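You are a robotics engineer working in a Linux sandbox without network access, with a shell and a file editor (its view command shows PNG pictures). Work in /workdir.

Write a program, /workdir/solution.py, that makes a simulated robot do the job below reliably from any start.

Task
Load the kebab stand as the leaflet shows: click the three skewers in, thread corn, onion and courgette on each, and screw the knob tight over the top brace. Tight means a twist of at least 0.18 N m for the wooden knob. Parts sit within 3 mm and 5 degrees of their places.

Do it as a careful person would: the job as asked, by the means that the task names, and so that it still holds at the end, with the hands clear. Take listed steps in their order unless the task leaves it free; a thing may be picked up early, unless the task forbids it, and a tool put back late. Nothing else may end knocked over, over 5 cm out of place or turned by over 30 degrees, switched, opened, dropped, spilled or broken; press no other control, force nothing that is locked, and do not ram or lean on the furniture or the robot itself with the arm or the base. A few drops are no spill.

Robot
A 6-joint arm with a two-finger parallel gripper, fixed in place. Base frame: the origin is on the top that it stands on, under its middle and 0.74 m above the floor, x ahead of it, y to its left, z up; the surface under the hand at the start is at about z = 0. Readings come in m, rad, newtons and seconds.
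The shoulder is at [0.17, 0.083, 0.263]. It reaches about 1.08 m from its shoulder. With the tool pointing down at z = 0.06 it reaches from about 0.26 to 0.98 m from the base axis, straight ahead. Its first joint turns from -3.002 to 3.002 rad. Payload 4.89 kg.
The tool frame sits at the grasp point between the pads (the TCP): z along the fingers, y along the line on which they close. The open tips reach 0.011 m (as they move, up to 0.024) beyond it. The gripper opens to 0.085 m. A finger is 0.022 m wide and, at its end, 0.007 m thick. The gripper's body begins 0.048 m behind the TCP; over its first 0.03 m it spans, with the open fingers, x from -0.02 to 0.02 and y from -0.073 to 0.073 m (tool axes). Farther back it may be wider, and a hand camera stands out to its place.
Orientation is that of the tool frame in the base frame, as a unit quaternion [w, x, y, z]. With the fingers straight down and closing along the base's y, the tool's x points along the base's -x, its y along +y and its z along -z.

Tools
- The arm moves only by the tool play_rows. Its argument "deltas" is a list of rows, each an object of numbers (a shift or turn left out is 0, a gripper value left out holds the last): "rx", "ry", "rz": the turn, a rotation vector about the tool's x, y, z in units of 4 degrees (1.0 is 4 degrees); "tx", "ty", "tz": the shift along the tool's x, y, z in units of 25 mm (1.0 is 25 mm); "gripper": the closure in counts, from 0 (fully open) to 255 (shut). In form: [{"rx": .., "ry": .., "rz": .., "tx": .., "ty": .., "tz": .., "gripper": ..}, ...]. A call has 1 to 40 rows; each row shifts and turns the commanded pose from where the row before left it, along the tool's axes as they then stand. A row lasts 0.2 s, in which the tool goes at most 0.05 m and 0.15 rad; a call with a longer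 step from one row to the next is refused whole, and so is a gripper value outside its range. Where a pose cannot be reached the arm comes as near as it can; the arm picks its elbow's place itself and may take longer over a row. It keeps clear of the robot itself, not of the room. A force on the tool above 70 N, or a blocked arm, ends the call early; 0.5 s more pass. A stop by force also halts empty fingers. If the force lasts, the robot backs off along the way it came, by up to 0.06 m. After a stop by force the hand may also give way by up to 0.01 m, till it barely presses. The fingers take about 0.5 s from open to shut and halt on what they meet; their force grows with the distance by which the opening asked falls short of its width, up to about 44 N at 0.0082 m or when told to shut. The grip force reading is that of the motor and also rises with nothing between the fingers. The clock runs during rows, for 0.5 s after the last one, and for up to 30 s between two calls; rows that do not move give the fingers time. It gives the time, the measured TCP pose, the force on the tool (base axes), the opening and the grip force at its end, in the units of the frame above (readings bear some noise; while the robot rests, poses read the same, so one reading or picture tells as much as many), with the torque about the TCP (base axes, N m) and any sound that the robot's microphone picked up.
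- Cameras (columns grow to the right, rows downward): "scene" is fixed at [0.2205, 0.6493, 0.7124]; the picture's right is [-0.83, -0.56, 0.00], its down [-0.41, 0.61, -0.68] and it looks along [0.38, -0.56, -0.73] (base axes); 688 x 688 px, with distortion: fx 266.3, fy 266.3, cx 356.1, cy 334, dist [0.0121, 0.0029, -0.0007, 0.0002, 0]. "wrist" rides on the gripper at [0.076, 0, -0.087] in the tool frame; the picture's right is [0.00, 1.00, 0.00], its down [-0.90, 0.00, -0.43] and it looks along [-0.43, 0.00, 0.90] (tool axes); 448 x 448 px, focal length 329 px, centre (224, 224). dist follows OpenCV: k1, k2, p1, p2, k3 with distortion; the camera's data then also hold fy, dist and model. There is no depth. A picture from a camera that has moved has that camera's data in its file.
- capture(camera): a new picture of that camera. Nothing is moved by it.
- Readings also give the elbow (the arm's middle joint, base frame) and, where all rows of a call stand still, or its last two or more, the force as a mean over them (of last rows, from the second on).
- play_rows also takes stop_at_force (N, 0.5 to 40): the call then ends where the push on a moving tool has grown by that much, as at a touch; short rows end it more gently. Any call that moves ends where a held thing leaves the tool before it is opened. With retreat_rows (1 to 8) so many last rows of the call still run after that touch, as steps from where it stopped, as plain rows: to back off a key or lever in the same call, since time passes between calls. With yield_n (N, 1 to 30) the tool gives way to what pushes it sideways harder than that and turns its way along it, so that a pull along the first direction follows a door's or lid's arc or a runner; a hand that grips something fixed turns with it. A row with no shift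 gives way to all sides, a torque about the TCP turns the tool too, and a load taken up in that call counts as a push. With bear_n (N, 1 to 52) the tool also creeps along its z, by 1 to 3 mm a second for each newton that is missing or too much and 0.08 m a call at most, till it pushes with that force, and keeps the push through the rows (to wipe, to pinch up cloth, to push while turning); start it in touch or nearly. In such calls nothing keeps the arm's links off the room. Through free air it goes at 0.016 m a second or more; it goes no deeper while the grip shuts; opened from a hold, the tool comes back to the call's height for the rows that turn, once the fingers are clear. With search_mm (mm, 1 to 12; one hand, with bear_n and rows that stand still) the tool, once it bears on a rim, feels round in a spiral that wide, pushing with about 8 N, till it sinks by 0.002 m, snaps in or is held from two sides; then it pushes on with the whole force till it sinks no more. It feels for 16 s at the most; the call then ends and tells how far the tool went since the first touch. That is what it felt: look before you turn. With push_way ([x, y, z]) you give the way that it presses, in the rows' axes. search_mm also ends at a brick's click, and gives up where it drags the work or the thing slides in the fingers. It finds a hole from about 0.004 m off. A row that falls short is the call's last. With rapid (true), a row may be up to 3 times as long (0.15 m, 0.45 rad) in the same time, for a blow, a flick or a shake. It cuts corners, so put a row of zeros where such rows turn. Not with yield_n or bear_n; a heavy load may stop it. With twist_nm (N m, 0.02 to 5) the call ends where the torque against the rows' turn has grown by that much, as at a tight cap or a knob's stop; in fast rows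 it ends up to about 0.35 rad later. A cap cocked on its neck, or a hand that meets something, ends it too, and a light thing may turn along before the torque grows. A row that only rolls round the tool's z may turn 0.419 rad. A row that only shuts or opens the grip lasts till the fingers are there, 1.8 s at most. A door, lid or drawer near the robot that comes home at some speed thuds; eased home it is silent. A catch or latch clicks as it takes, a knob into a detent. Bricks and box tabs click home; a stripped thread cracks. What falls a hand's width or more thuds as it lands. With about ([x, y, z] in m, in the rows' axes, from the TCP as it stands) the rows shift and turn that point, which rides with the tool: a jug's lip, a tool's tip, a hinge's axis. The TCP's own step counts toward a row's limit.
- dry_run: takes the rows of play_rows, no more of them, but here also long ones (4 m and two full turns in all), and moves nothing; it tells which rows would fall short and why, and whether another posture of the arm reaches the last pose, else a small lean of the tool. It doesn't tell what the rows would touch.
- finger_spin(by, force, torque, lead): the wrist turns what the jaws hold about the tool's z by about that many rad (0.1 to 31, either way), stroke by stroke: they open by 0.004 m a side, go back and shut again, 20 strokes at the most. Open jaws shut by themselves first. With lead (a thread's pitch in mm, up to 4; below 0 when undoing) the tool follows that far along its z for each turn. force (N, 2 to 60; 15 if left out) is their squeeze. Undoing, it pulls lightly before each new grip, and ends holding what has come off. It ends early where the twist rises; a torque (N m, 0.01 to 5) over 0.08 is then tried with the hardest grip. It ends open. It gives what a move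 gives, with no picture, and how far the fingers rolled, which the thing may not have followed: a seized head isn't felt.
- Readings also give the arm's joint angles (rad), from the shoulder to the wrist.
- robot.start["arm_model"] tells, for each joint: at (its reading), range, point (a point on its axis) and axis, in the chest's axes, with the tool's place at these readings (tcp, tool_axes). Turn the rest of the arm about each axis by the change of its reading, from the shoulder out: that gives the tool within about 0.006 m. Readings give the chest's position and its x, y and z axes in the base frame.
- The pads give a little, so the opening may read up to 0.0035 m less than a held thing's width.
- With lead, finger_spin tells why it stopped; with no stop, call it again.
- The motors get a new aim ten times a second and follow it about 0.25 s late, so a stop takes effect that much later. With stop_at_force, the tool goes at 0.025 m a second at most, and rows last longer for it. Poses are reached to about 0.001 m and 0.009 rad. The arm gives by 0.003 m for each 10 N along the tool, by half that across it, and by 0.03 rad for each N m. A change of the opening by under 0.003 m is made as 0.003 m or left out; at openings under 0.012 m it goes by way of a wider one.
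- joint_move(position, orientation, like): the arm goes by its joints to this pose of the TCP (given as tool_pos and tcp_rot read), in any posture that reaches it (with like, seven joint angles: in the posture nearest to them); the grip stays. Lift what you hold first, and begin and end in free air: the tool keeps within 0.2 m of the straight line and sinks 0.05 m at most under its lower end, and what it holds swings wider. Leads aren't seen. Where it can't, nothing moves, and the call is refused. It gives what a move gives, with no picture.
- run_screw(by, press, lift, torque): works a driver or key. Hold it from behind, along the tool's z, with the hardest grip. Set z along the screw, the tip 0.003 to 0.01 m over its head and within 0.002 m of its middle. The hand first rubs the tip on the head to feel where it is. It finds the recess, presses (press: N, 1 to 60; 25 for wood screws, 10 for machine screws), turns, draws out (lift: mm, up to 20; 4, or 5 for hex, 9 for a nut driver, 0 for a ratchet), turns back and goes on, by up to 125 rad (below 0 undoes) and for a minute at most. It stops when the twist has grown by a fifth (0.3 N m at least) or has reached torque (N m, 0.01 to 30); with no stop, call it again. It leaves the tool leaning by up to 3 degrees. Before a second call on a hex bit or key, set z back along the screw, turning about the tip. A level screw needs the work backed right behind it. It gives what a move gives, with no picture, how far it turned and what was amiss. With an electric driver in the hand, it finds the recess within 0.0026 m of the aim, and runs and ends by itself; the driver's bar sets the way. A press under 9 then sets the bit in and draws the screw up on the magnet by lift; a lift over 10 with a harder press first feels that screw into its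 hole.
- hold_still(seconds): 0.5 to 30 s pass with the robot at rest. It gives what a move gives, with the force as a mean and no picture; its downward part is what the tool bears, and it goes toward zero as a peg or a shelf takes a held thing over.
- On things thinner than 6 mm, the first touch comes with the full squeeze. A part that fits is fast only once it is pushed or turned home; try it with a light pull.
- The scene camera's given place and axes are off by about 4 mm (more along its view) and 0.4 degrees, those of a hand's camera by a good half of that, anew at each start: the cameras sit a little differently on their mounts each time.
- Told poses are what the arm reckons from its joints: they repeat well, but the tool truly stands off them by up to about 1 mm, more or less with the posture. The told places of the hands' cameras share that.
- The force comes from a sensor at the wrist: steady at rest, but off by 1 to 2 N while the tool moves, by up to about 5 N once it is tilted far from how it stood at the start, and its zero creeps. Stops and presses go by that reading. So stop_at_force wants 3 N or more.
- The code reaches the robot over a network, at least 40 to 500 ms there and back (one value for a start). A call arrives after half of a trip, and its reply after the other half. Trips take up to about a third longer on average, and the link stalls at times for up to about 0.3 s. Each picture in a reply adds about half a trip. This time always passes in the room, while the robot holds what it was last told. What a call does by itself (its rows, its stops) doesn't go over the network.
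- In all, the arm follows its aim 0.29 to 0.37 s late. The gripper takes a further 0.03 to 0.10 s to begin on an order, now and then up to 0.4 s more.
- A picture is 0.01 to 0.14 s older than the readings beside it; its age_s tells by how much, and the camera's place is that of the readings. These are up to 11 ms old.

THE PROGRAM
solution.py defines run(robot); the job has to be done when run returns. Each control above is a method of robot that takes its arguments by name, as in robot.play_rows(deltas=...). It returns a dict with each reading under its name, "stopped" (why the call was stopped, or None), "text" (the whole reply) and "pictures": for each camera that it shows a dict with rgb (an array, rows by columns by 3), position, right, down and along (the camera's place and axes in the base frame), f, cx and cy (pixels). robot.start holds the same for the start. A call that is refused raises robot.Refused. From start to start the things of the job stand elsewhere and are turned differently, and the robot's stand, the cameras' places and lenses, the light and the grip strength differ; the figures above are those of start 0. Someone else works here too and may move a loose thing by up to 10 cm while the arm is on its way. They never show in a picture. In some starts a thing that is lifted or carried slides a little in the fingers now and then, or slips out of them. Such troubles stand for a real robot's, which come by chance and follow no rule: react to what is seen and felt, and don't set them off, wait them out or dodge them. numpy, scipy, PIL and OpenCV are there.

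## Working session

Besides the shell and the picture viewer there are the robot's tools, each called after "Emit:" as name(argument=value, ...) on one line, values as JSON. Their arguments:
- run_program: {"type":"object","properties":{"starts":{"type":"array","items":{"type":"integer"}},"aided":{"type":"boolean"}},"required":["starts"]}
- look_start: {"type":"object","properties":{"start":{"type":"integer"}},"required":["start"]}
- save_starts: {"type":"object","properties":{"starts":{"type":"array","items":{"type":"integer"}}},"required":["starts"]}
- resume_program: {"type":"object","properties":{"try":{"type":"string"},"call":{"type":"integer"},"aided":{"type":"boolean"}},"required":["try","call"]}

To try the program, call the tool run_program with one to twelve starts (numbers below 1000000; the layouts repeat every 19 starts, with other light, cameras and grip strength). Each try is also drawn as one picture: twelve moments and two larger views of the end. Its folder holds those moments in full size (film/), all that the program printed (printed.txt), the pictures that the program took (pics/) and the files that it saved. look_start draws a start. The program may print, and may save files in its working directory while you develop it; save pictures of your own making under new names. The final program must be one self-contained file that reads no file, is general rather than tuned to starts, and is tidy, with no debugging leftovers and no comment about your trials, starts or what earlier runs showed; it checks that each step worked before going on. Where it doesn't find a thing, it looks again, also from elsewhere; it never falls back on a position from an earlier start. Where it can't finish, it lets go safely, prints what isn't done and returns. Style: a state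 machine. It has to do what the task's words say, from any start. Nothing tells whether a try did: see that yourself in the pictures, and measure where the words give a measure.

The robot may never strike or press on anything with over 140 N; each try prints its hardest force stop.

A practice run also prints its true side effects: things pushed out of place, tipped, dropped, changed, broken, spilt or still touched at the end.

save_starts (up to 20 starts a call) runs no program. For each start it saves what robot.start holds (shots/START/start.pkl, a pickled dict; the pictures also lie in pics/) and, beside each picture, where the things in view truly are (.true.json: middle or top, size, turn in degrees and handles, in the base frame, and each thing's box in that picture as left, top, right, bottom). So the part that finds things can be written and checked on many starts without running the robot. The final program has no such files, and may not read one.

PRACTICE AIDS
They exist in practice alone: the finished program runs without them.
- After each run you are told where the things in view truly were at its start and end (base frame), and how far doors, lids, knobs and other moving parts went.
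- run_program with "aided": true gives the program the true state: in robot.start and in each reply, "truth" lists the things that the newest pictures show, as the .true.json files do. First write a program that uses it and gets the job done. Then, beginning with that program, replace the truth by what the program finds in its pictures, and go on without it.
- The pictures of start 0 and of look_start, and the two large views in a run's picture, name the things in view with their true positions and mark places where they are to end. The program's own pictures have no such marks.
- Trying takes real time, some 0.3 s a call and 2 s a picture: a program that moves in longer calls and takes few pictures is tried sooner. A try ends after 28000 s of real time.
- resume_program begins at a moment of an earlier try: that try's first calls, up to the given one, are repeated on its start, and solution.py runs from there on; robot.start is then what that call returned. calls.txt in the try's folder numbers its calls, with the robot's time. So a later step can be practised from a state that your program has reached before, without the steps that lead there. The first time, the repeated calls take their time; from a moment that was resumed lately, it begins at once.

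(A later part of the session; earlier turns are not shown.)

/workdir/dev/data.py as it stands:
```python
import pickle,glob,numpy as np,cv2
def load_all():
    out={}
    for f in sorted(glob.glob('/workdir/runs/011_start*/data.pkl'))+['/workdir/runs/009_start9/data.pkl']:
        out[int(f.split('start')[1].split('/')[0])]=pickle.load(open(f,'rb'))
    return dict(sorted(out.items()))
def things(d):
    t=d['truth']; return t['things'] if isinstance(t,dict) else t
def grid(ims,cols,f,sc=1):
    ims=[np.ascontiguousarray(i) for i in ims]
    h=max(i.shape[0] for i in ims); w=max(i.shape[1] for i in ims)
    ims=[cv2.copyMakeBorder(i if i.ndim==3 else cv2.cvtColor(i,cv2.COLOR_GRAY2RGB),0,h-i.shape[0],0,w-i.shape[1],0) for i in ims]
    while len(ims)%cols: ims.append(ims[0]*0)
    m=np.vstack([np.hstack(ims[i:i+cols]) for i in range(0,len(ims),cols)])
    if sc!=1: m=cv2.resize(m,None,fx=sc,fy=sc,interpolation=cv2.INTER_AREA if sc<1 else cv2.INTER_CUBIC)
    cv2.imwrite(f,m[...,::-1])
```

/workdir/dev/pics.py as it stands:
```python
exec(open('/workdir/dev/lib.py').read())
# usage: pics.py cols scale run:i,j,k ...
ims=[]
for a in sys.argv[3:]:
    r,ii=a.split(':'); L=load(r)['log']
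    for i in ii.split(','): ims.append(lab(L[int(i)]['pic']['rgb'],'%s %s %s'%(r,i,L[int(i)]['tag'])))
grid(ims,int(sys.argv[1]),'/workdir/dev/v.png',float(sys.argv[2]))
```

```bash
cd /workdir && grep -n "^[A-Z_]* cpu\|SETBACK\|stray\|outline\|slid\|rise\|HELD" runs/028_start31/log.txt | cut -c1-170 | head -150
```

```text
1:RECOVER cpu=0 ('skewer', [0.8091, -0.4148, 0.032], np.float64(0.0))
4:SURVEY cpu=0 ('skewer', [0.8091, -0.4148, 0.032], np.float64(0.0))
9:outline skewer [ 0.646  -0.3602  0.0148] [ 0.44 -0.9  -0.06] [0.7  0.96 0.12 0.18]
10:outline skewer [ 0.7112 -0.468   0.016 ] [ 0.99 -0.05 -0.11] [ 0.41  0.49 -0.13  0.08]
11:outline skewer [ 0.6266 -0.2264  0.0179] [-0.5  -0.02  0.86] [0.51 1.01 0.49 0.05]
12:outline skewer [ 0.5827 -0.31    0.0167] [ 0.98 -0.16 -0.12] [0.27 0.95 0.74 0.06]
13:outline skewer [ 0.4912 -0.4631  0.0151] [-0.74  0.39  0.55] [ 0.35  1.02 -0.15  0.1 ]
14:CHOOSE cpu=3 ('skewer', [0.8091, -0.4148, 0.032], np.float64(0.0))
15:EXAMINE cpu=3 ('skewer', [0.6477, -0.3638, 0.0145], np.float64(93.7))
19:outline skewer [ 0.641  -0.354   0.0192] [ 0.47 -0.87 -0.15] [0.74 0.86 0.29 0.25]
20:outline skewer [ 0.6735 -0.3041  0.0134] [-0.67  0.42  0.61] [0.21 0.99 0.6  0.04]
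21:outline skewer [ 0.6237 -0.4674  0.017 ] [-0.77  0.24  0.59] [ 0.34  1.01 -0.03  0.09]
22:outline skewer [ 0.5847 -0.4676  0.0146] [-0.71  0.27  0.65] [0.27 1.   0.02 0.05]
23:outline skewer [ 0.7434 -0.468   0.0239] [-0.98 -0.02 -0.18] [0.64 0.   0.   0.14]
24:outline skewer [ 0.6836 -0.4414  0.0247] [-0.47  0.88  0.09] [0.49 0.94 0.01 0.17]
25:outline skewer [ 0.6507 -0.372   0.0182] [ 0.47 -0.87 -0.14] [ 0.52  0.87 -0.12  0.17]
26:outline skewer [ 0.6859 -0.4401  0.0132] [-0.43  0.9  -0.06] [ 0.5   0.89 -0.05  0.17]
29:outline skewer [ 0.638  -0.3566  0.0126] [ 0.5  -0.86 -0.09] [0.71 0.85 0.45 0.25]
30:outline skewer [ 0.6226 -0.4659  0.0156] [0.91 0.2  0.36] [0.36 0.56 0.07 0.08]
31:outline skewer [ 0.5741 -0.303   0.0124] [-0.94  0.34 -0.02] [0.33 0.94 0.64 0.06]
32:outline skewer [ 0.6615 -0.4696  0.0201] [0.81 0.33 0.48] [ 0.24  0.54 -0.11  0.06]
33:outline skewer [ 0.6521 -0.3788  0.0125] [ 0.5  -0.86 -0.09] [ 0.5   0.87 -0.12  0.17]
34:outline skewer [ 0.6858 -0.4328  0.0124] [-0.52  0.85  0.06] [ 0.5   0.91 -0.11  0.17]
35:outline skewer [ 0.689  -0.4383  0.0121] [-0.53  0.85 -0.01] [ 0.52  0.9  -0.11  0.18]
38:outline skewer [ 0.638  -0.35    0.0118] [ 0.48 -0.87  0.04] [0.77 0.89 0.27 0.27]
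39:outline skewer [ 0.7334 -0.4714  0.0134] [-1.    0.02 -0.02] [ 0.34  0.75 -0.27  0.11]
40:outline skewer [ 0.5783 -0.4682  0.0177] [-0.99  0.03 -0.13] [ 0.3   0.93 -0.04  0.07]
41:outline skewer [ 0.6262 -0.4686  0.0147] [0.99 0.01 0.12] [ 0.31  0.88 -0.06  0.11]
42:outline skewer [ 0.6397 -0.3533  0.0191] [ 0.48 -0.87 -0.13] [0.74 0.86 0.38 0.26]
43:outline skewer [ 0.6862 -0.4369  0.0124] [-0.49  0.87 -0.02] [ 0.54  0.86 -0.12  0.19]
44:outline skewer [ 0.6402 -0.3543  0.0235] [ 0.48 -0.86 -0.19] [0.73 0.86 0.28 0.25]
45:stray steel skewer at [0.664, -0.397, 0.014] d=[-0.2, 0.2, 0.3] tilt 101/100
48:GRASP cpu=9 ('skewer', [0.6421, -0.3577, 0.0228], np.float64(100.7))
54:SET_DOWN cpu=9 ('skewer', [0.6421, -0.3577, 0.0228], np.float64(100.7))
62:EXAMINE cpu=9 ('skewer', [0.6788, -0.0561, 0.0125], np.float64(90.0))
68:outline skewer [ 0.6781 -0.0536  0.0145] [ 0.49 -0.86 -0.11] [0.73 0.85 0.29 0.26]
69:outline skewer [ 0.724  -0.1387  0.0117] [-0.45  0.89 -0.05] [ 0.57  0.88 -0.11  0.2 ]
70:outline skewer [ 0.692  -0.0788  0.0122] [ 0.49 -0.87 -0.08] [ 0.52  0.86 -0.12  0.18]
71:outline skewer [ 0.6919 -0.0791  0.0132] [ 0.49 -0.86 -0.1 ] [ 0.52  0.86 -0.12  0.18]
74:outline skewer [ 0.6792 -0.0551  0.0118] [ 0.5  -0.86 -0.02] [0.73 0.86 0.46 0.25]
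75:outline skewer [ 0.6925 -0.0771  0.0129] [ 0.49 -0.87 -0.1 ] [ 0.54  0.89 -0.11  0.18]
76:outline skewer [ 0.7225 -0.1266  0.0162] [-0.52  0.85 -0.08] [ 0.48  0.9  -0.11  0.17]
77:outline skewer [ 0.7289 -0.1376  0.0166] [-0.47  0.87  0.16] [0.58 0.82 0.06 0.18]
81:outline skewer [ 0.6782 -0.054   0.014 ] [ 0.49 -0.87 -0.1 ] [0.77 0.9  0.18 0.27]
82:outline skewer [ 0.7316 -0.1474  0.0128] [-0.48  0.86  0.2 ] [ 0.57  0.87 -0.12  0.2 ]
83:outline skewer [ 0.723  -0.1325  0.012 ] [-0.5   0.87 -0.06] [ 0.57  0.86 -0.12  0.19]
84:outline skewer [ 0.6892 -0.0735  0.012 ] [ 0.49 -0.87 -0.09] [ 0.53  0.89 -0.11  0.18]
85:outline skewer [ 0.6783 -0.0534  0.013 ] [ 0.49 -0.87 -0.1 ] [0.74 0.87 0.24 0.26]
86:stray steel skewer at [0.702, -0.096, 0.008] d=[0.5, -0.3, 0.3] tilt 95/95
90:GRASP cpu=13 ('skewer', [0.6803, -0.0568, 0.0126], np.float64(95.5))
95:CARRY cpu=13 ('skewer', [0.6803, -0.0568, 0.0126], np.float64(95.5))
99:  #103 pic 7 HELD steel skewer d=[0.1, -0.4, -0.2] dtilt=-0
102:CLICK_IN cpu=13 ('skewer', [0.6803, -0.0568, 0.0126], np.float64(95.5))
123:VERIFY cpu=14 ('skewer', [0.6803, -0.0568, 0.0126], np.float64(95.5))
127:rise 9.272500290080643e-05
128:CHOOSE cpu=14 ('skewer', [0.6803, -0.0568, 0.0126], np.float64(95.5))
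129:LOCATE cpu=14 ('skewer', [0.7875, -0.364, 0.032], np.float64(0.0))
133:APPROACH cpu=14 ('skewer', [0.7871, -0.3639, 0.032], np.float64(0.0))
140:GRASP cpu=14 ('skewer', [0.7874, -0.3642, 0.032], np.float64(0.0))
145:CARRY cpu=14 ('skewer', [0.7874, -0.3642, 0.032], np.float64(0.0))
147:  #139 pic 11 HELD steel skewer d=[-0.3, 0.2, -0.1] dtilt=-0
150:CLICK_IN cpu=15 ('skewer', [0.7874, -0.3642, 0.032], np.float64(0.0))
154:  #145 pic 12 HELD steel skewer d=[0.1, -0.3, 0.4] dtilt=-0
162:VERIFY cpu=15 ('skewer', [0.7874, -0.3642, 0.032], np.float64(0.0))
165:rise 3.899439466686916e-06
166:CHOOSE cpu=15 ('skewer', [0.7874, -0.3642, 0.032], np.float64(0.0))
167:LOCATE cpu=15 ('skewer', [0.7657, -0.3134, 0.032], np.float64(0.0))
170:APPROACH cpu=15 ('skewer', [0.7652, -0.3132, 0.032], np.float64(0.0))
175:GRASP cpu=16 ('skewer', [0.7653, -0.3137, 0.032], np.float64(0.0))
180:CARRY cpu=16 ('skewer', [0.7653, -0.3137, 0.032], np.float64(0.0))
182:  #168 pic 16 HELD steel skewer d=[0.6, 0.3, -34.2] dtilt=-0
183:slid [0.0002 0.0001 0.0325]
186:CLICK_IN cpu=16 ('skewer', [0.7653, -0.3137, 0.032], np.float64(0.0))
189:  #174 pic 17 HELD steel skewer d=[0.2, 0.4, -1.9] dtilt=-0
196:VERIFY cpu=16 ('skewer', [0.7653, -0.3137, 0.032], np.float64(0.0))
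201:rise -0.00011390096074077871
202:CHOOSE cpu=16 ('skewer', [0.7653, -0.3137, 0.032], np.float64(0.0))
203:LOCATE cpu=18 ('corn wheel', [0.4784, -0.2033, 0.034], np.float64(2.5))
206:APPROACH cpu=18 ('corn wheel', [0.4775, -0.2043, 0.034], np.float64(2.8))
212:GRASP cpu=19 ('corn wheel', [0.4779, -0.2035, 0.038], np.float64(0.0))
217:CARRY cpu=19 ('corn wheel', [0.4779, -0.2035, 0.038], np.float64(0.0))
219:  #197 pic 21 HELD corn wheel d=[0.1, -0.3, 0.1] dtilt=-0
222:THREAD_ON cpu=19 ('corn wheel', [0.4779, -0.2035, 0.038], np.float64(0.0))
224:  #202 pic 22 HELD corn wheel d=[0.5, 0.0, 0.5] dtilt=-0
228:VERIFY cpu=19 ('corn wheel', [0.4779, -0.2035, 0.038], np.float64(0.0))
231:rise -1.5171775549327471e-05
232:CHOOSE cpu=19 ('corn wheel', [0.4779, -0.2035, 0.038], np.float64(0.0))
233:LOCATE cpu=21 ('corn wheel', [0.266, -0.19, 0.034], np.float64(7.5))
236:APPROACH cpu=22 ('corn wheel', [0.2719, -0.1909, 0.0341], np.float64(2.9))
247:GRASP cpu=23 ('corn wheel', [0.2714, -0.1908, 0.0325], np.float64(10.6))
253:CARRY cpu=23 ('corn wheel', [0.2714, -0.1908, 0.0325], np.float64(10.6))
256:  #229 pic 27 HELD corn wheel d=[-0.1, 0.4, 0.7] dtilt=0
260:THREAD_ON cpu=23 ('corn wheel', [0.2714, -0.1908, 0.0325], np.float64(10.6))
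262:  #234 pic 28 HELD corn wheel d=[0.1, -0.7, 1.1] dtilt=1
266:VERIFY cpu=23 ('corn wheel', [0.2714, -0.1908, 0.0325], np.float64(10.6))
269:rise 0.00011115595329026784
270:CHOOSE cpu=23 ('corn wheel', [0.2714, -0.1908, 0.0325], np.float64(10.6))
271:LOCATE cpu=23 ('corn wheel', [0.2778, -0.2693, 0.034], np.float64(2.1))
274:APPROACH cpu=24 ('corn wheel', [0.2769, -0.2686, 0.0341], np.float64(4.1))
282:GRASP cpu=24 ('corn wheel', [0.2769, -0.2687, 0.0346], np.float64(13.5))
287:CARRY cpu=24 ('corn wheel', [0.2769, -0.2687, 0.0346], np.float64(13.5))
289:  #259 pic 33 HELD corn wheel d=[0.7, 0.2, -0.0] dtilt=1
292:THREAD_ON cpu=25 ('corn wheel', [0.2769, -0.2687, 0.0346], np.float64(13.5))
294:  #264 pic 34 HELD corn wheel d=[0.7, -0.0, 0.1] dtilt=1
298:VERIFY cpu=25 ('corn wheel', [0.2769, -0.2687, 0.0346], np.float64(13.5))
301:rise 0.00015526969623133602
302:CHOOSE cpu=25 ('corn wheel', [0.2769, -0.2687, 0.0346], np.float64(13.5))
303:LOCATE cpu=25 ('onion slice', [0.5714, -0.0909, 0.028], np.float64(2.2))
306:APPROACH cpu=25 ('onion slice', [0.5719, -0.0893, 0.028], np.float64(2.8))
311:GRASP cpu=25 ('onion slice', [0.5725, -0.0901, 0.024], np.float64(0.0))
316:CARRY cpu=25 ('onion slice', [0.5725, -0.0901, 0.024], np.float64(0.0))
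318:  #285 pic 38 HELD onion slice d=[0.1, 0.0, 0.3] dtilt=-0
321:THREAD_ON cpu=26 ('onion slice', [0.5725, -0.0901, 0.024], np.float64(0.0))
324:  #290 pic 39 HELD onion slice d=[-0.3, 0.0, -0.1] dtilt=-0
329:VERIFY cpu=26 ('onion slice', [0.5725, -0.0901, 0.024], np.float64(0.0))
334:rise 0.0007237184532544877
335:CHOOSE cpu=26 ('onion slice', [0.5725, -0.0901, 0.024], np.float64(0.0))
336:LOCATE cpu=26 ('onion slice', [0.3896, -0.1841, 0.028], np.float64(0.8))
340:APPROACH cpu=27 ('onion slice', [0.3877, -0.1852, 0.028], np.float64(0.4))
347:GRASP cpu=27 ('onion slice', [0.3879, -0.1846, 0.032], np.float64(0.0))
352:CARRY cpu=27 ('onion slice', [0.3879, -0.1846, 0.032], np.float64(0.0))
355:  #311 pic 43 HELD onion slice d=[0.1, -0.1, -0.0] dtilt=-0
358:THREAD_ON cpu=28 ('onion slice', [0.3879, -0.1846, 0.032], np.float64(0.0))
361:  #316 pic 44 HELD onion slice d=[-0.0, -0.0, -0.4] dtilt=-0
366:VERIFY cpu=28 ('onion slice', [0.3879, -0.1846, 0.032], np.float64(0.0))
370:rise 8.824383502874233e-05
371:CHOOSE cpu=28 ('onion slice', [0.3879, -0.1846, 0.032], np.float64(0.0))
372:LOCATE cpu=28 ('onion slice', [0.4679, -0.1038, 0.028], np.float64(0.8))
375:APPROACH cpu=28 ('onion slice', [0.4707, -0.102, 0.028], np.float64(3.3))
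382:GRASP cpu=28 ('onion slice', [0.4713, -0.1029, 0.024], np.float64(0.0))
387:CARRY cpu=28 ('onion slice', [0.4713, -0.1029, 0.024], np.float64(0.0))
389:  #337 pic 48 HELD onion slice d=[0.4, 0.5, 0.1] dtilt=-0
392:THREAD_ON cpu=29 ('onion slice', [0.4713, -0.1029, 0.024], np.float64(0.0))
395:  #342 pic 49 HELD onion slice d=[-0.3, 0.1, -0.4] dtilt=-0
400:VERIFY cpu=29 ('onion slice', [0.4713, -0.1029, 0.024], np.float64(0.0))
404:rise -7.868303961806877e-05
405:CHOOSE cpu=29 ('onion slice', [0.4713, -0.1029, 0.024], np.float64(0.0))
406:LOCATE cpu=29 ('courgette slice', [0.3133, -0.4577, 0.031], np.float64(0.6))
409:APPROACH cpu=29 ('courgette slice', [0.3174, -0.4556, 0.031], np.float64(1.6))
417:GRASP cpu=30 ('courgette slice', [0.3175, -0.4573, 0.028], np.float64(6.2))
422:CARRY cpu=30 ('courgette slice', [0.3175, -0.4573, 0.028], np.float64(6.2))
424:  #367 pic 54 HELD courgette slice d=[-0.6, -0.4, -0.7] dtilt=5
427:THREAD_ON cpu=30 ('courgette slice', [0.3175, -0.4573, 0.028], np.float64(6.2))
430:  #372 pic 55 HELD courgette slice d=[-0.3, 0.2, 0.3] dtilt=2
434:VERIFY cpu=31 ('courgette slice', [0.3175, -0.4573, 0.028], np.float64(6.2))
438:rise 0.0011061541553940846
439:CHOOSE cpu=31 ('courgette slice', [0.3175, -0.4573, 0.028], np.float64(6.2))
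440:LOCATE cpu=31 ('courgette slice', [0.2061, -0.3773, 0.031], np.float64(0.3))
444:APPROACH cpu=31 ('courgette slice', [0.2133, -0.3798, 0.031], np.float64(4.2))
451:GRASP cpu=31 ('courgette slice', [0.2127, -0.3804, 0.027], np.float64(0.0))
```

View /workdir/runs/028_start31/film.png

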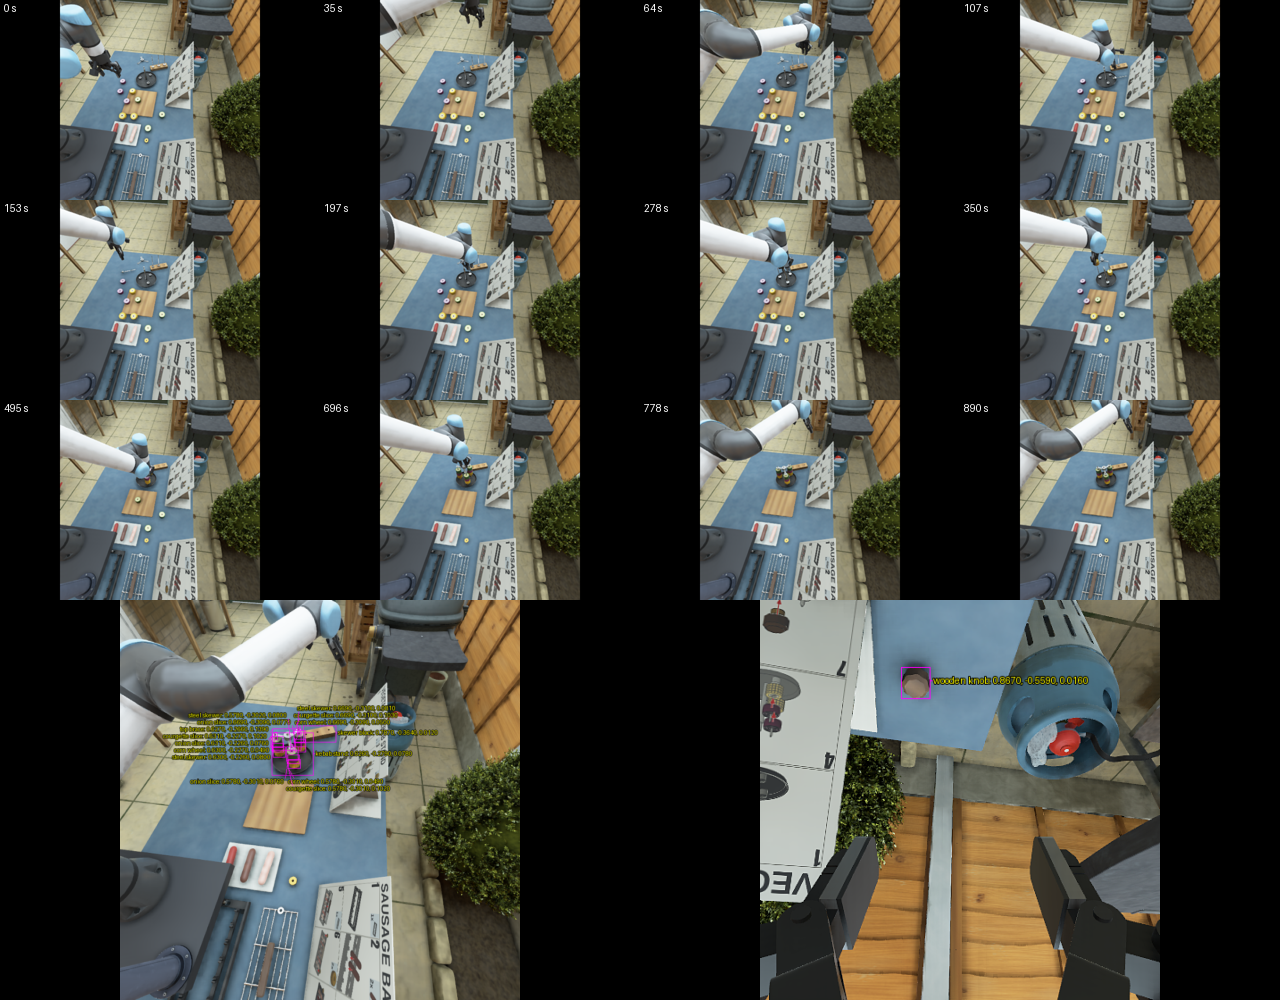

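```bash
cd /workdir && awk '/^LOCATE.*brace/{f=1} f' runs/028_start31/log.txt | cut -c1-220 | head -150
```

```text
LOCATE cpu=33 ('top brace', [0.8635, -0.1879, 0.018], np.float64(0.0))
  #431 play_ n=10  t=610 p=[0.9236, -0.1474, 0.2006] F=[0.3, 0.3, 0.9] T=[-0.04, 0.04, 0.03] gap=0.0550/0  
  #432 pic 67 
APPROACH cpu=34 ('top brace', [0.8629, -0.1877, 0.018], np.float64(0.0))
  #433 play_ n=1  t=611 p=[0.9237, -0.1475, 0.2005] F=[0.1, 0.2, 0.8] T=[-0.03, 0.02, 0.03] gap=0.0499/0  
  #435 play_ n=5  t=613 p=[0.8627, -0.1878, 0.096] F=[0.2, 0.4, 0.4] T=[-0.08, 0.03, 0.03] gap=0.0499/0  
      err [-0.2, -0.1, 1.0]
  #436 joint n=0  t=614 p=[0.8629, -0.1878, 0.0948] F=[0.3, 0.2, 0.6] T=[-0.04, 0.04, 0.02] gap=0.0499/0  
  #437 pic 68 
GRASP cpu=34 ('top brace', [0.8627, -0.1876, 0.018], np.float64(0.0))
  #439 play_ n=1  t=616 p=[0.8631, -0.1879, 0.0755] F=[0.3, 0.2, 1.1] T=[-0.03, 0.05, 0.02] gap=0.0499/0  
  #440 play_ n=9 {'stop_at_force': 7} t=618 p=[0.8631, -0.1879, 0.0302] F=[0.5, 0.4, 0.6] T=[-0.05, 0.06, 0.02] gap=0.0499/0  
  #441 play_ n=1  t=620 p=[0.863, -0.1879, 0.0303] F=[0.3, 0.4, 0.8] T=[-0.04, 0.0, 0.04] gap=0.0312/37  
  #442 play_ n=4  t=622 p=[0.8628, -0.1875, 0.0699] F=[0.5, 0.3, -0.9] T=[-0.04, 0.06, 0.01] gap=0.0312/37  
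CARRY cpu=34 ('top brace', [0.8627, -0.1876, 0.018], np.float64(0.0))
  #444 play_ n=13  t=626 p=[0.6415, -0.3165, 0.2164] F=[0.8, 0.7, -0.5] T=[-0.11, 0.11, 0.04] gap=0.0304/35  
  #445 pic 69 HELD top brace d=[-1.3, 13.1, -0.1] dtilt=-0
  #447 play_ n=3  t=628 p=[0.6271, -0.2795, 0.1985] F=[0.4, 0.3, -0.4] T=[-0.04, 0.05, 0.03] gap=0.0304/34  
  #448 joint n=0  t=628 p=[0.627, -0.2795, 0.1983] F=[0.1, 0.3, -0.4] T=[-0.04, 0.02, 0.03] gap=0.0304/34  
SEAT_BRACE cpu=34 ('top brace', [0.8627, -0.1876, 0.018], np.float64(0.0))
  #449 play_ n=14 {'stop_at_force': 12} t=631 p=[0.6271, -0.2794, 0.179] F=[-0.1, 0.8, 1.7] T=[-0.07, 0.0, 0.02] gap=0.0304/35  stopped in row 11: FORCE
  SETBACK the top brace did not go into its place
RECOVER cpu=34 ('top brace', [0.8627, -0.1876, 0.018], np.float64(0.0))
  #450 play_ n=2  t=632 p=[0.627, -0.2795, 0.2063] F=[-0.2, 0.5, -1.0] T=[-0.07, -0.05, 0.0] gap=0.0304/35  
  #451 joint n=0  t=634 p=[0.6271, -0.2796, 0.2067] F=[0.1, 0.5, -1.4] T=[-0.08, 0.0, 0.0] gap=0.0304/34  
CARRY cpu=34 ('top brace', [0.8627, -0.1876, 0.018], np.float64(0.0))
  #453 play_ n=3  t=635 p=[0.6421, -0.3162, 0.2168] F=[0.3, 0.9, -0.6] T=[-0.13, 0.06, 0.02] gap=0.0304/35  
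  #454 pic 70 HELD top brace d=[-1.0, 12.9, -5.5] dtilt=1
slid [-0.0001 -0.0002  0.0041]
  #456 play_ n=2  t=637 p=[0.6268, -0.2796, 0.2028] F=[0.3, 0.3, -0.2] T=[-0.04, 0.04, 0.03] gap=0.0304/35  
  #457 joint n=0  t=638 p=[0.6268, -0.2796, 0.2024] F=[0.2, 0.1, -0.1] T=[-0.02, 0.02, 0.03] gap=0.0304/34  
SEAT_BRACE cpu=35 ('top brace', [0.8627, -0.1876, 0.018], np.float64(0.0))
  #458 play_ n=14 {'stop_at_force': 12} t=641 p=[0.6269, -0.2793, 0.1842] F=[-0.2, 0.8, 1.8] T=[-0.14, 0.0, 0.04] gap=0.0304/35  stopped in row 10: FORCE
  #459 play_ n=1 {'bear_n': 8, 'search_mm': 5, 'push_way': [-4.04543593073752e-19, -1.9903129069988398e-19, 0.9999999999999981]} t=658 p=[0.6269, -0.2804, 0.1814] F=[-0.9, -0.4, 7.0] T=[-0.01, -0.05, 0.07] gap=0.0304/35 
  SETBACK the top brace did not go into its place
RECOVER cpu=35 ('top brace', [0.8627, -0.1876, 0.018], np.float64(0.0))
  #460 play_ n=2  t=659 p=[0.6269, -0.2795, 0.2073] F=[0.4, 0.4, -1.0] T=[-0.06, 0.07, 0.03] gap=0.0304/34  
      err [0.0, 0.9, -3.6]
  #461 joint n=0  t=660 p=[0.6272, -0.2807, 0.211] F=[0.6, 0.4, -1.0] T=[-0.06, 0.09, 0.01] gap=0.0304/35  
SET_DOWN cpu=35 ('top brace', [0.8627, -0.1876, 0.018], np.float64(0.0))
  #463 play_ n=9  t=663 p=[0.6997, -0.1004, 0.0593] F=[0.2, 0.7, -0.4] T=[-0.1, 0.03, 0.04] gap=0.0304/35  
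  #464 joint n=0  t=664 p=[0.6999, -0.1003, 0.0595] F=[0.4, 0.4, -0.3] T=[-0.07, 0.05, 0.04] gap=0.0304/35  
  #465 play_ n=11 {'stop_at_force': 4} t=667 p=[0.6998, -0.1002, 0.033] F=[0.6, 0.3, 1.0] T=[-0.09, 0.04, 0.04] gap=0.0304/34  stopped in row 11: FORCE
  #466 play_ n=1  t=669 p=[0.6998, -0.1002, 0.033] F=[0.2, 0.5, 0.8] T=[-0.08, 0.01, 0.03] gap=0.0460/0  
  #467 play_ n=4  t=670 p=[0.6999, -0.1003, 0.1126] F=[0.1, 0.7, 0.4] T=[-0.11, 0.01, 0.0] gap=0.0460/0  
LOCATE cpu=35 ('top brace', [0.7, -0.0997, 0.018], np.float64(0.0))
  #469 play_ n=12  t=674 p=[0.7607, -0.0593, 0.1999] F=[0.0, 0.2, 0.7] T=[-0.03, 0.01, 0.01] gap=0.0460/0  
  #470 pic 71 
APPROACH cpu=35 ('top brace', [0.6994, -0.0998, 0.018], np.float64(0.0))
  #471 play_ n=1  t=675 p=[0.7606, -0.0596, 0.2] F=[0.0, 0.5, 0.6] T=[-0.07, 0.01, 0.02] gap=0.0499/0  
  #473 play_ n=5  t=677 p=[0.6995, -0.0996, 0.0952] F=[-0.3, 0.6, 0.9] T=[-0.08, -0.05, 0.03] gap=0.0499/0  
  #474 joint n=0  t=678 p=[0.6995, -0.0995, 0.0952] F=[-0.2, 0.6, 0.8] T=[-0.07, -0.03, 0.02] gap=0.0499/0  
  #475 pic 72 
GRASP cpu=36 ('top brace', [0.6997, -0.1, 0.018], np.float64(0.0))
  #477 play_ n=1  t=680 p=[0.6995, -0.0998, 0.0749] F=[0.3, 0.7, 0.8] T=[-0.1, 0.04, 0.02] gap=0.0499/0  
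  #478 play_ n=9 {'stop_at_force': 7} t=683 p=[0.6996, -0.0997, 0.0301] F=[0.2, 0.4, 0.9] T=[-0.06, 0.02, 0.01] gap=0.0499/0  
  #479 play_ n=1  t=684 p=[0.6995, -0.0997, 0.03] F=[0.1, 0.3, 0.8] T=[0.0, 0.0, 0.01] gap=0.0316/31  
  #480 play_ n=4  t=686 p=[0.6992, -0.0994, 0.0697] F=[0.2, 0.1, -1.1] T=[-0.01, 0.02, 0.02] gap=0.0316/30  
CARRY cpu=36 ('top brace', [0.6997, -0.1, 0.018], np.float64(0.0))
      err [-0.5, 0.6, -0.3]
  #482 play_ n=10  t=689 p=[0.6658, -0.289, 0.216] F=[0.4, 0.8, -0.8] T=[-0.11, 0.08, 0.02] gap=0.0316/38  
  #483 pic 73 HELD top brace d=[1.8, 13.0, -0.0] dtilt=-0
  #485 play_ n=3  t=691 p=[0.6266, -0.2797, 0.1984] F=[0.1, 0.8, -0.5] T=[-0.11, 0.02, 0.03] gap=0.0316/37  
  #486 joint n=0  t=692 p=[0.6266, -0.2798, 0.198] F=[0.1, 0.6, -0.4] T=[-0.09, 0.03, 0.03] gap=0.0316/38  
SEAT_BRACE cpu=36 ('top brace', [0.6997, -0.1, 0.018], np.float64(0.0))
  #487 play_ n=14 {'stop_at_force': 12} t=696 p=[0.6271, -0.28, 0.1707] F=[0.1, 1.1, 1.6] T=[-0.08, 0.03, 0.32] gap=0.0316/38  stopped in row 13: FORCE
  SETBACK the top brace did not go into its place
RECOVER cpu=36 ('top brace', [0.6997, -0.1, 0.018], np.float64(0.0))
  #488 play_ n=2  t=697 p=[0.626, -0.2799, 0.2057] F=[0.4, 0.5, -0.8] T=[-0.06, 0.06, 0.0] gap=0.0316/37  
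      err [-1.1, 0.1, -0.5]
  #489 joint n=0  t=698 p=[0.627, -0.2798, 0.2064] F=[-0.2, 0.2, -0.9] T=[-0.02, -0.03, 0.01] gap=0.0316/38  
CARRY cpu=36 ('top brace', [0.6997, -0.1, 0.018], np.float64(0.0))
  #491 play_ n=4  t=700 p=[0.6664, -0.29, 0.2161] F=[-0.3, 0.4, -1.0] T=[-0.08, -0.03, 0.03] gap=0.0316/38  
  #492 pic 74 HELD top brace d=[1.4, 13.1, 0.9] dtilt=7
  #494 play_ n=3  t=702 p=[0.627, -0.2804, 0.1981] F=[0.1, 0.7, -0.1] T=[-0.09, 0.02, 0.03] gap=0.0316/37  
  #495 joint n=0  t=703 p=[0.627, -0.2802, 0.1979] F=[0.1, 0.6, -0.2] T=[-0.08, 0.01, 0.03] gap=0.0316/38  
SEAT_BRACE cpu=36 ('top brace', [0.6997, -0.1, 0.018], np.float64(0.0))
  #496 play_ n=14 {'stop_at_force': 12} t=706 p=[0.6271, -0.28, 0.1705] F=[0.1, 0.6, 1.4] T=[-0.03, 0.07, 0.32] gap=0.0316/38  stopped in row 13: FORCE
  #497 play_ n=1 {'bear_n': 8, 'search_mm': 5, 'push_way': [-0.0016532465478971124, 0.004157134479397461, 0.9999899924543092]} t=720 p=[0.6252, -0.2782, 0.1656] F=[4.3, 1.3, -2.2] T=[-0.05, -0.06, 0.03] gap=0.0316/38  st
  #498 pic 75 HELD top brace d=[1.8, 12.8, 0.4] dtilt=4
confirm [0.73 0.03 0.94 0.9 ] [-0.0011  0.0015  0.    ]
  #499 play_ n=1  t=722 p=[0.6252, -0.2781, 0.1652] F=[0.2, 0.7, 0.8] T=[-0.1, 0.03, 0.02] gap=0.0460/0  
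  #500 play_ n=4  t=724 p=[0.6243, -0.279, 0.2467] F=[0.0, 0.8, 0.2] T=[-0.12, 0.0, 0.02] gap=0.0460/0  
VERIFY cpu=37 ('top brace', [0.6997, -0.1, 0.018], np.float64(0.0))
      err [-0.9, -0.8, 1.1]
  #502 play_ n=4  t=726 p=[0.6657, -0.2922, 0.2119] F=[0.1, 0.6, 1.0] T=[-0.1, 0.01, 0.02] gap=0.0460/0  
      err [-1.0, -0.7, 0.9]
  #503 pic 76 
rise -0.00046651463642968793
CHOOSE cpu=37 ('top brace', [0.6997, -0.1, 0.018], np.float64(0.0))
LOCATE cpu=37 ('knob', [0.8641, -0.562, 0.031], np.float64(0.0))
  #505 play_ n=13  t=730 p=[0.8944, -0.4502, 0.2994] F=[0.5, 0.7, 0.3] T=[-0.12, 0.1, 0.0] gap=0.0460/0  
  #506 pic 77 
APPROACH cpu=38 ('knob', [0.868, -0.5576, 0.031], np.float64(0.0))
  #507 play_ n=1  t=732 p=[0.8941, -0.4502, 0.3001] F=[0.3, 0.9, 0.0] T=[-0.17, 0.08, 0.0] gap=0.0499/0  
  SETBACK the place is out of reach
RECOVER cpu=43 ('knob', [0.868, -0.5576, 0.031], np.float64(0.0))
      err [-1.0, -0.2, 0.4]
  #508 play_ n=1  t=738 p=[0.894, -0.4502, 0.3001] F=[0.4, 0.9, 0.0] T=[-0.16, 0.09, -0.01] gap=0.0659/0  
  #509 joint n=0  t=740 p=[0.8941, -0.4502, 0.3] F=[0.2, 0.9, 0.0] T=[-0.16, 0.07, 0.01] gap=0.0659/0  
CHOOSE cpu=43 ('knob', [0.868, -0.5576, 0.031], np.float64(0.0))
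LOCATE cpu=43 ('knob', [0.868, -0.5576, 0.031], np.float64(0.0))
  #511 play_ n=3  t=742 p=[0.8987, -0.4457, 0.2992] F=[0.5, 0.8, 0.0] T=[-0.12, 0.09, -0.01] gap=0.0659/0  
  #512 pic 78 
APPROACH cpu=44 ('knob', [0.8678, -0.5575, 0.031], np.float64(0.0))
  #513 play_ n=1  t=744 p=[0.8987, -0.4457, 0.2992] F=[0.7, 0.9, -0.1] T=[-0.14, 0.11, -0.03] gap=0.0499/0  
  SETBACK the place is out of reach
RECOVER cpu=49 ('knob', [0.8678, -0.5575, 0.031], np.float64(0.0))
  #514 play_ n=1  t=750 p=[0.8987, -0.4457, 0.2992] F=[0.5, 1.0, 0.0] T=[-0.15, 0.09, -0.01] gap=0.0659/0  
  #515 joint n=0  t=751 p=[0.8987, -0.4457, 0.2992] F=[0.3, 1.1, -0.1] T=[-0.17, 0.07, 0.0] gap=0.0659/0  
CHOOSE cpu=49 ('knob', [0.8678, -0.5575, 0.031], np.float64(0.0))
LOCATE cpu=50 ('knob', [0.8678, -0.5575, 0.031], np.float64(0.0))
  #517 play_ n=3  t=753 p=[0.8987, -0.4457, 0.2992] F=[0.4, 0.8, 0.1] T=[-0.13, 0.08, 0.0] gap=0.0659/0  
  #518 pic 79 
APPROACH cpu=50 ('knob', [0.8678, -0.5575, 0.031], np.float64(0.0))
  #519 play_ n=1  t=755 p=[0.8987, -0.4457, 0.2992] F=[0.6, 0.8, 0.0] T=[-0.12, 0.11, -0.02] gap=0.0499/0  
  SETBACK the place is out of reach
RECOVER cpu=55 ('knob', [0.8678, -0.5575, 0.031], np.float64(0.0))
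  #520 play_ n=1  t=761 p=[0.8987, -0.4457, 0.2992] F=[0.5, 1.1, -0.1] T=[-0.18, 0.09, -0.01] gap=0.0659/0  
  #521 joint n=0  t=762 p=[0.8987, -0.4457, 0.2992] F=[0.7, 0.9, 0.0] T=[-0.14, 0.12, -0.03] gap=0.0659/0  
CHOOSE cpu=55 ('knob', [0.8678, -0.5575, 0.031], np.float64(0.0))
LOCATE cpu=56 ('knob', [0.8678, -0.5575, 0.031], np.float64(0.0))
  #523 play_ n=3  t=765 p=[0.8987, -0.4457, 0.2992] F=[0.6, 0.7, 0.0] T=[-0.12, 0.11, -0.01] gap=0.0659/0  
  #524 pic 80 
APPROACH cpu=56 ('knob', [0.8677, -0.5576, 0.031], np.float64(0.0))
  #525 play_ n=1  t=766 p=[0.8987, -0.4457, 0.2992] F=[0.8, 0.8, 0.0] T=[-0.13, 0.13, -0.03] gap=0.0499/0  
  SETBACK the place is out of reach
RECOVER cpu=61 ('knob', [0.8677, -0.5576, 0.031], np.float64(0.0))
  #526 play_ n=1  t=772 p=[0.8987, -0.4457, 0.2992] F=[0.6, 1.0, 0.1] T=[-0.15, 0.11, -0.02] gap=0.0659/0  
  #527 joint n=0  t=774 p=[0.8987, -0.4457, 0.2992] F=[0.5, 0.9, -0.1] T=[-0.14, 0.1, -0.01] gap=0.0659/0  
CHOOSE cpu=61 ('knob', [0.8677, -0.5576, 0.031], np.float64(0.0))
LOCATE cpu=62 ('knob', [0.8677, -0.5576, 0.031], np.float64(0.0))
  #529 play_ n=3  t=776 p=[0.8987, -0.4457, 0.2992] F=[0.7, 0.9, 0.0] T=[-0.14, 0.13, -0.03] gap=0.0659/0  
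  #530 pic 81 
APPROACH cpu=63 ('knob', [0.8678, -0.5576, 0.031], np.float64(0.0))
  #531 play_ n=1  t=778 p=[0.8987, -0.4457, 0.2992] F=[0.5, 0.8, 0.0] T=[-0.13, 0.1, 0.0] gap=0.0499/0  
  SETBACK the place is out of reach
RECOVER cpu=68 ('knob', [0.8678, -0.5576, 0.031], np.float64(0.0))
  #532 play_ n=1  t=784 p=[0.8987, -0.4457, 0.2992] F=[0.6, 0.9, 0.0] T=[-0.14, 0.11, -0.02] gap=0.0659/0  
  #533 joint n=0  t=785 p=[0.8987, -0.4457, 0.2992] F=[0.5, 1.1, 0.1] T=[-0.16, 0.1, -0.01] gap=0.0659/0  
CHOOSE cpu=68 ('knob', [0.8678, -0.5576, 0.031], np.float64(0.0))
LOCATE cpu=68 ('knob', [0.8678, -0.5576, 0.031], np.float64(0.0))
  #535 play_ n=3  t=788 p=[0.8987, -0.4457, 0.2992] F=[0.4, 0.9, 0.0] T=[-0.15, 0.08, 0.0] gap=0.0659/0  
  #536 pic 82 
APPROACH cpu=69 ('knob', [0.8678, -0.5576, 0.031], np.float64(0.0))
  #537 play_ n=1  t=789 p=[0.8987, -0.4457, 0.2992] F=[0.5, 0.9, 0.2] T=[-0.13, 0.1, -0.01] gap=0.0499/0  
  SETBACK the place is out of reach
RECOVER cpu=74 ('knob', [0.8678, -0.5576, 0.031], np.float64(0.0))
  #538 play_ n=1  t=796 p=[0.8987, -0.4457, 0.2992] F=[0.4, 0.7, 0.1] T=[-0.11, 0.09, 0.01] gap=0.0659/0  
  #539 joint n=0  t=797 p=[0.8987, -0.4457, 0.2992] F=[0.5, 1.0, 0.2] T=[-0.13, 0.1, -0.01] gap=0.0659/0  
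```

```bash
cd /workdir && sed -n 48,62p runs/028_start31/log.txt | cut -c1-200; sed -n 86,128p runs/028_start31/log.txt | cut -c1-200; cat dev/lib.py; python3 dev/pics.py 3 1 028_start31:69,74,75,76,77,8
```

```text
GRASP cpu=9 ('skewer', [0.6421, -0.3577, 0.0228], np.float64(100.7))
  #74 play_ n=1  t=118 p=[0.6755, -0.4132, 0.0883] F=[0.6, 0.3, 0.0] T=[-0.06, 0.1, 0.03] gap=0.0226/0  
  #75 play_ n=12 {'stop_at_force': 7} t=121 p=[0.6757, -0.4129, 0.0279] F=[-0.1, 0.5, 1.5] T=[-0.04, 0.07, 0.04] gap=0.0226/0  
  #76 play_ n=1  t=122 p=[0.6756, -0.4128, 0.0275] F=[0.4, 0.2, 0.4] T=[-0.08, 0.07, 0.06] gap=0.0047/35  
      err [0.5, 0.2, -0.6]
  #77 play_ n=4  t=124 p=[0.6757, -0.4127, 0.0673] F=[0.4, 0.4, -0.9] T=[-0.12, 0.06, 0.01] gap=0.0047/35  
SET_DOWN cpu=9 ('skewer', [0.6421, -0.3577, 0.0228], np.float64(100.7))
      err [0.6, 0.3, -0.8]
  #79 play_ n=17  t=128 p=[0.7108, -0.1101, 0.0538] F=[0.3, 0.6, -0.3] T=[-0.1, 0.05, 0.01] gap=0.0047/36  
      err [0.8, 0.1, -0.5]
  #80 joint n=0  t=129 p=[0.7098, -0.11, 0.0547] F=[0.9, 0.5, -0.7] T=[-0.11, 0.13, 0.0] gap=0.0047/35  
  #81 play_ n=11 {'stop_at_force': 4} t=132 p=[0.7105, -0.1102, 0.0274] F=[0.6, 0.4, -0.3] T=[-0.09, 0.11, 0.0] gap=0.0047/35  stopped in row 11: FORCE
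  #82 play_ n=1  t=134 p=[0.7104, -0.1101, 0.0275] F=[0.6, 0.4, 0.2] T=[-0.05, 0.12, 0.01] gap=0.0187/0  
  #83 play_ n=4  t=135 p=[0.7097, -0.1094, 0.1074] F=[1.0, 0.3, -0.7] T=[-0.08, 0.15, -0.02] gap=0.0187/0  
EXAMINE cpu=9 ('skewer', [0.6788, -0.0561, 0.0125], np.float64(90.0))
stray steel skewer at [0.702, -0.096, 0.008] d=[0.5, -0.3, 0.3] tilt 95/95
  #95 play_ n=27  t=162 p=[0.7153, -0.1197, 0.0921] F=[-0.1, -0.5, 0.7] T=[0.05, -0.05, -0.03] gap=0.0226/0  
      err [-1.1, 1.2, -0.1]
  #96 joint n=0  t=163 p=[0.7164, -0.121, 0.0921] F=[-0.2, 0.0, 0.8] T=[0.01, -0.06, -0.01] gap=0.0226/0  
GRASP cpu=13 ('skewer', [0.6803, -0.0568, 0.0126], np.float64(95.5))
  #97 play_ n=1  t=164 p=[0.7164, -0.121, 0.087] F=[-0.2, -0.1, 1.2] T=[-0.05, -0.1, -0.03] gap=0.0226/0  
  #98 play_ n=12 {'stop_at_force': 7} t=167 p=[0.7167, -0.1209, 0.0269] F=[-0.2, -0.2, 0.9] T=[0.02, -0.05, -0.02] gap=0.0226/0  
  #99 play_ n=1  t=168 p=[0.7166, -0.1209, 0.027] F=[-0.4, -0.1, 1.1] T=[0.0, -0.08, -0.02] gap=0.0047/35  
  #100 play_ n=4  t=170 p=[0.7158, -0.1207, 0.0665] F=[0.0, -0.2, -0.4] T=[0.02, -0.03, -0.03] gap=0.0047/35  
CARRY cpu=13 ('skewer', [0.6803, -0.0568, 0.0126], np.float64(95.5))
      err [-0.6, 0.2, -0.7]
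  #102 play_ n=16  t=174 p=[0.6016, -0.3047, 0.2549] F=[0.5, 0.5, -0.5] T=[-0.1, 0.12, 0.01] gap=0.0047/35  
      err [-0.6, 0.6, -0.2]
  #103 pic 7 HELD steel skewer d=[0.1, -0.4, -0.2] dtilt=-0
  #105 play_ n=13  t=178 p=[0.6851, -0.2907, 0.2632] F=[0.6, -0.1, -0.1] T=[0.06, 0.07, 0.02] gap=0.0047/34  
  #106 joint n=0  t=179 p=[0.6856, -0.2907, 0.263] F=[0.3, 0.3, -0.6] T=[-0.02, 0.09, 0.09] gap=0.0047/35  
CLICK_IN cpu=13 ('skewer', [0.6803, -0.0568, 0.0126], np.float64(95.5))
  #107 play_ n=4  t=181 p=[0.6857, -0.291, 0.1306] F=[0.3, 0.0, -0.2] T=[0.03, 0.07, 0.06] gap=0.0047/35  
  #108 play_ n=10 {'stop_at_force': 12} t=184 p=[0.6858, -0.2909, 0.107] F=[-0.9, 1.4, 10.4] T=[0.01, 0.22, 0.01] gap=0.0047/35  
      err [0.5, -0.3, 4.0]
  #109 play_ n=1  t=186 p=[0.6856, -0.2907, 0.1071] F=[0.3, 0.0, 0.3] T=[0.03, 0.05, 0.05] gap=0.0187/0  
      err [0.3, -0.1, 4.1]
  #110 play_ n=4  t=187 p=[0.6852, -0.2915, 0.1823] F=[0.5, 0.0, -0.2] T=[-0.02, 0.11, 0.02] gap=0.0187/0  
      err [-0.1, -0.9, -0.7]
  #111 play_ n=1  t=188 p=[0.6853, -0.2914, 0.1827] F=[0.7, 0.0, -0.4] T=[-0.04, 0.14, 0.01] gap=0.0281/0  
      err [-0.0, -0.8, -0.3]
  #113 play_ n=13  t=192 p=[0.6716, -0.3072, 0.1872] F=[0.1, 0.1, 0.3] T=[-0.03, 0.03, 0.03] gap=0.0281/0  
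  #114 joint n=0  t=193 p=[0.6715, -0.3072, 0.1871] F=[0.1, 0.0, 0.5] T=[-0.02, 0.02, 0.03] gap=0.0281/0  
  #115 play_ n=16 {'stop_at_force': 7} t=197 p=[0.6734, -0.3083, 0.1153] F=[4.1, -1.6, 0.7] T=[0.04, 0.16, -0.02] gap=0.0277/0  stopped in row 16: FORCE
      err [1.8, -1.4, -0.0]
  #116 play_ n=1  t=198 p=[0.6716, -0.3068, 0.1147] F=[-0.5, 0.7, 0.6] T=[0.07, 0.18, 0.04] gap=0.0047/34  
  #117 play_ n=8  t=201 p=[0.672, -0.3071, 0.1082] F=[-0.3, 1.2, 0.2] T=[-0.42, -0.34, 0.04] gap=0.0051/35 snap stopped in row 7: the force on the tool passed its limit at 70 N (the readings are from 
  #118 play_ n=1  t=202 p=[0.6724, -0.3074, 0.1077] F=[-3.9, 5.2, 34.7] T=[1.01, 1.92, -0.07] gap=0.0051/36  
      err [0.4, -0.3, 7.7]
  #119 play_ n=1  t=203 p=[0.6728, -0.3083, 0.1082] F=[2.6, -2.0, 2.5] T=[0.13, 0.23, 0.05] gap=0.0187/0 pop 
      err [0.8, -1.2, 8.2]
  #120 play_ n=4  t=205 p=[0.6717, -0.307, 0.1802] F=[0.2, 0.1, -0.1] T=[-0.02, 0.02, -0.01] gap=0.0187/0  
VERIFY cpu=14 ('skewer', [0.6803, -0.0568, 0.0126], np.float64(95.5))
  #122 play_ n=4  t=207 p=[0.5977, -0.3105, 0.2109] F=[0.6, 0.4, 0.5] T=[-0.05, 0.09, 0.02] gap=0.0187/0  
      err [-0.6, 0.6, -0.1]
  #123 pic 8 
rise 9.272500290080643e-05
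CHOOSE cpu=14 ('skewer', [0.6803, -0.0568, 0.0126], np.float64(95.5))
import sys,glob; sys.path.insert(0,'/workdir/dev')
from data import *
exec(''.join(open(f).read() for f in sorted(glob.glob('/workdir/src/[a-z]_*.py'))))
np.set_printoptions(precision=4,suppress=True,linewidth=200)
def mkview(d,mount=np.zeros(6)):
    v=View(d['pic'],mount,d.get('bias',np.zeros(3)))
    return v.without(d['p']+corners(b)@d['R'].T for b in finger_boxes(d['gap']))
def _say(*a): pass
View.footprint=lambda s,z:s.slide(s.origin+s.axes@[0,-0.1,1],z*UP)
def show(v,c,half,cell,mark=None):
    ch=Chart(c,half,cell); col,ok=v.sample(ch.points); im=np.clip(col*115*(0.6+0.4*ok[...,None]),0,255).astype(np.uint8)
    return im
def load(run):
    return pickle.load(open(glob.glob('/workdir/runs/%s/data.pkl'%run)[0],'rb'))
def lview(d): return mkview(d,d['mount'])
def lab(im,t,sc=1): return cv2.putText(np.ascontiguousarray(cv2.resize(im,None,fx=sc,fy=sc)),t,(2,14),0,0.5,(255,255,0))
```

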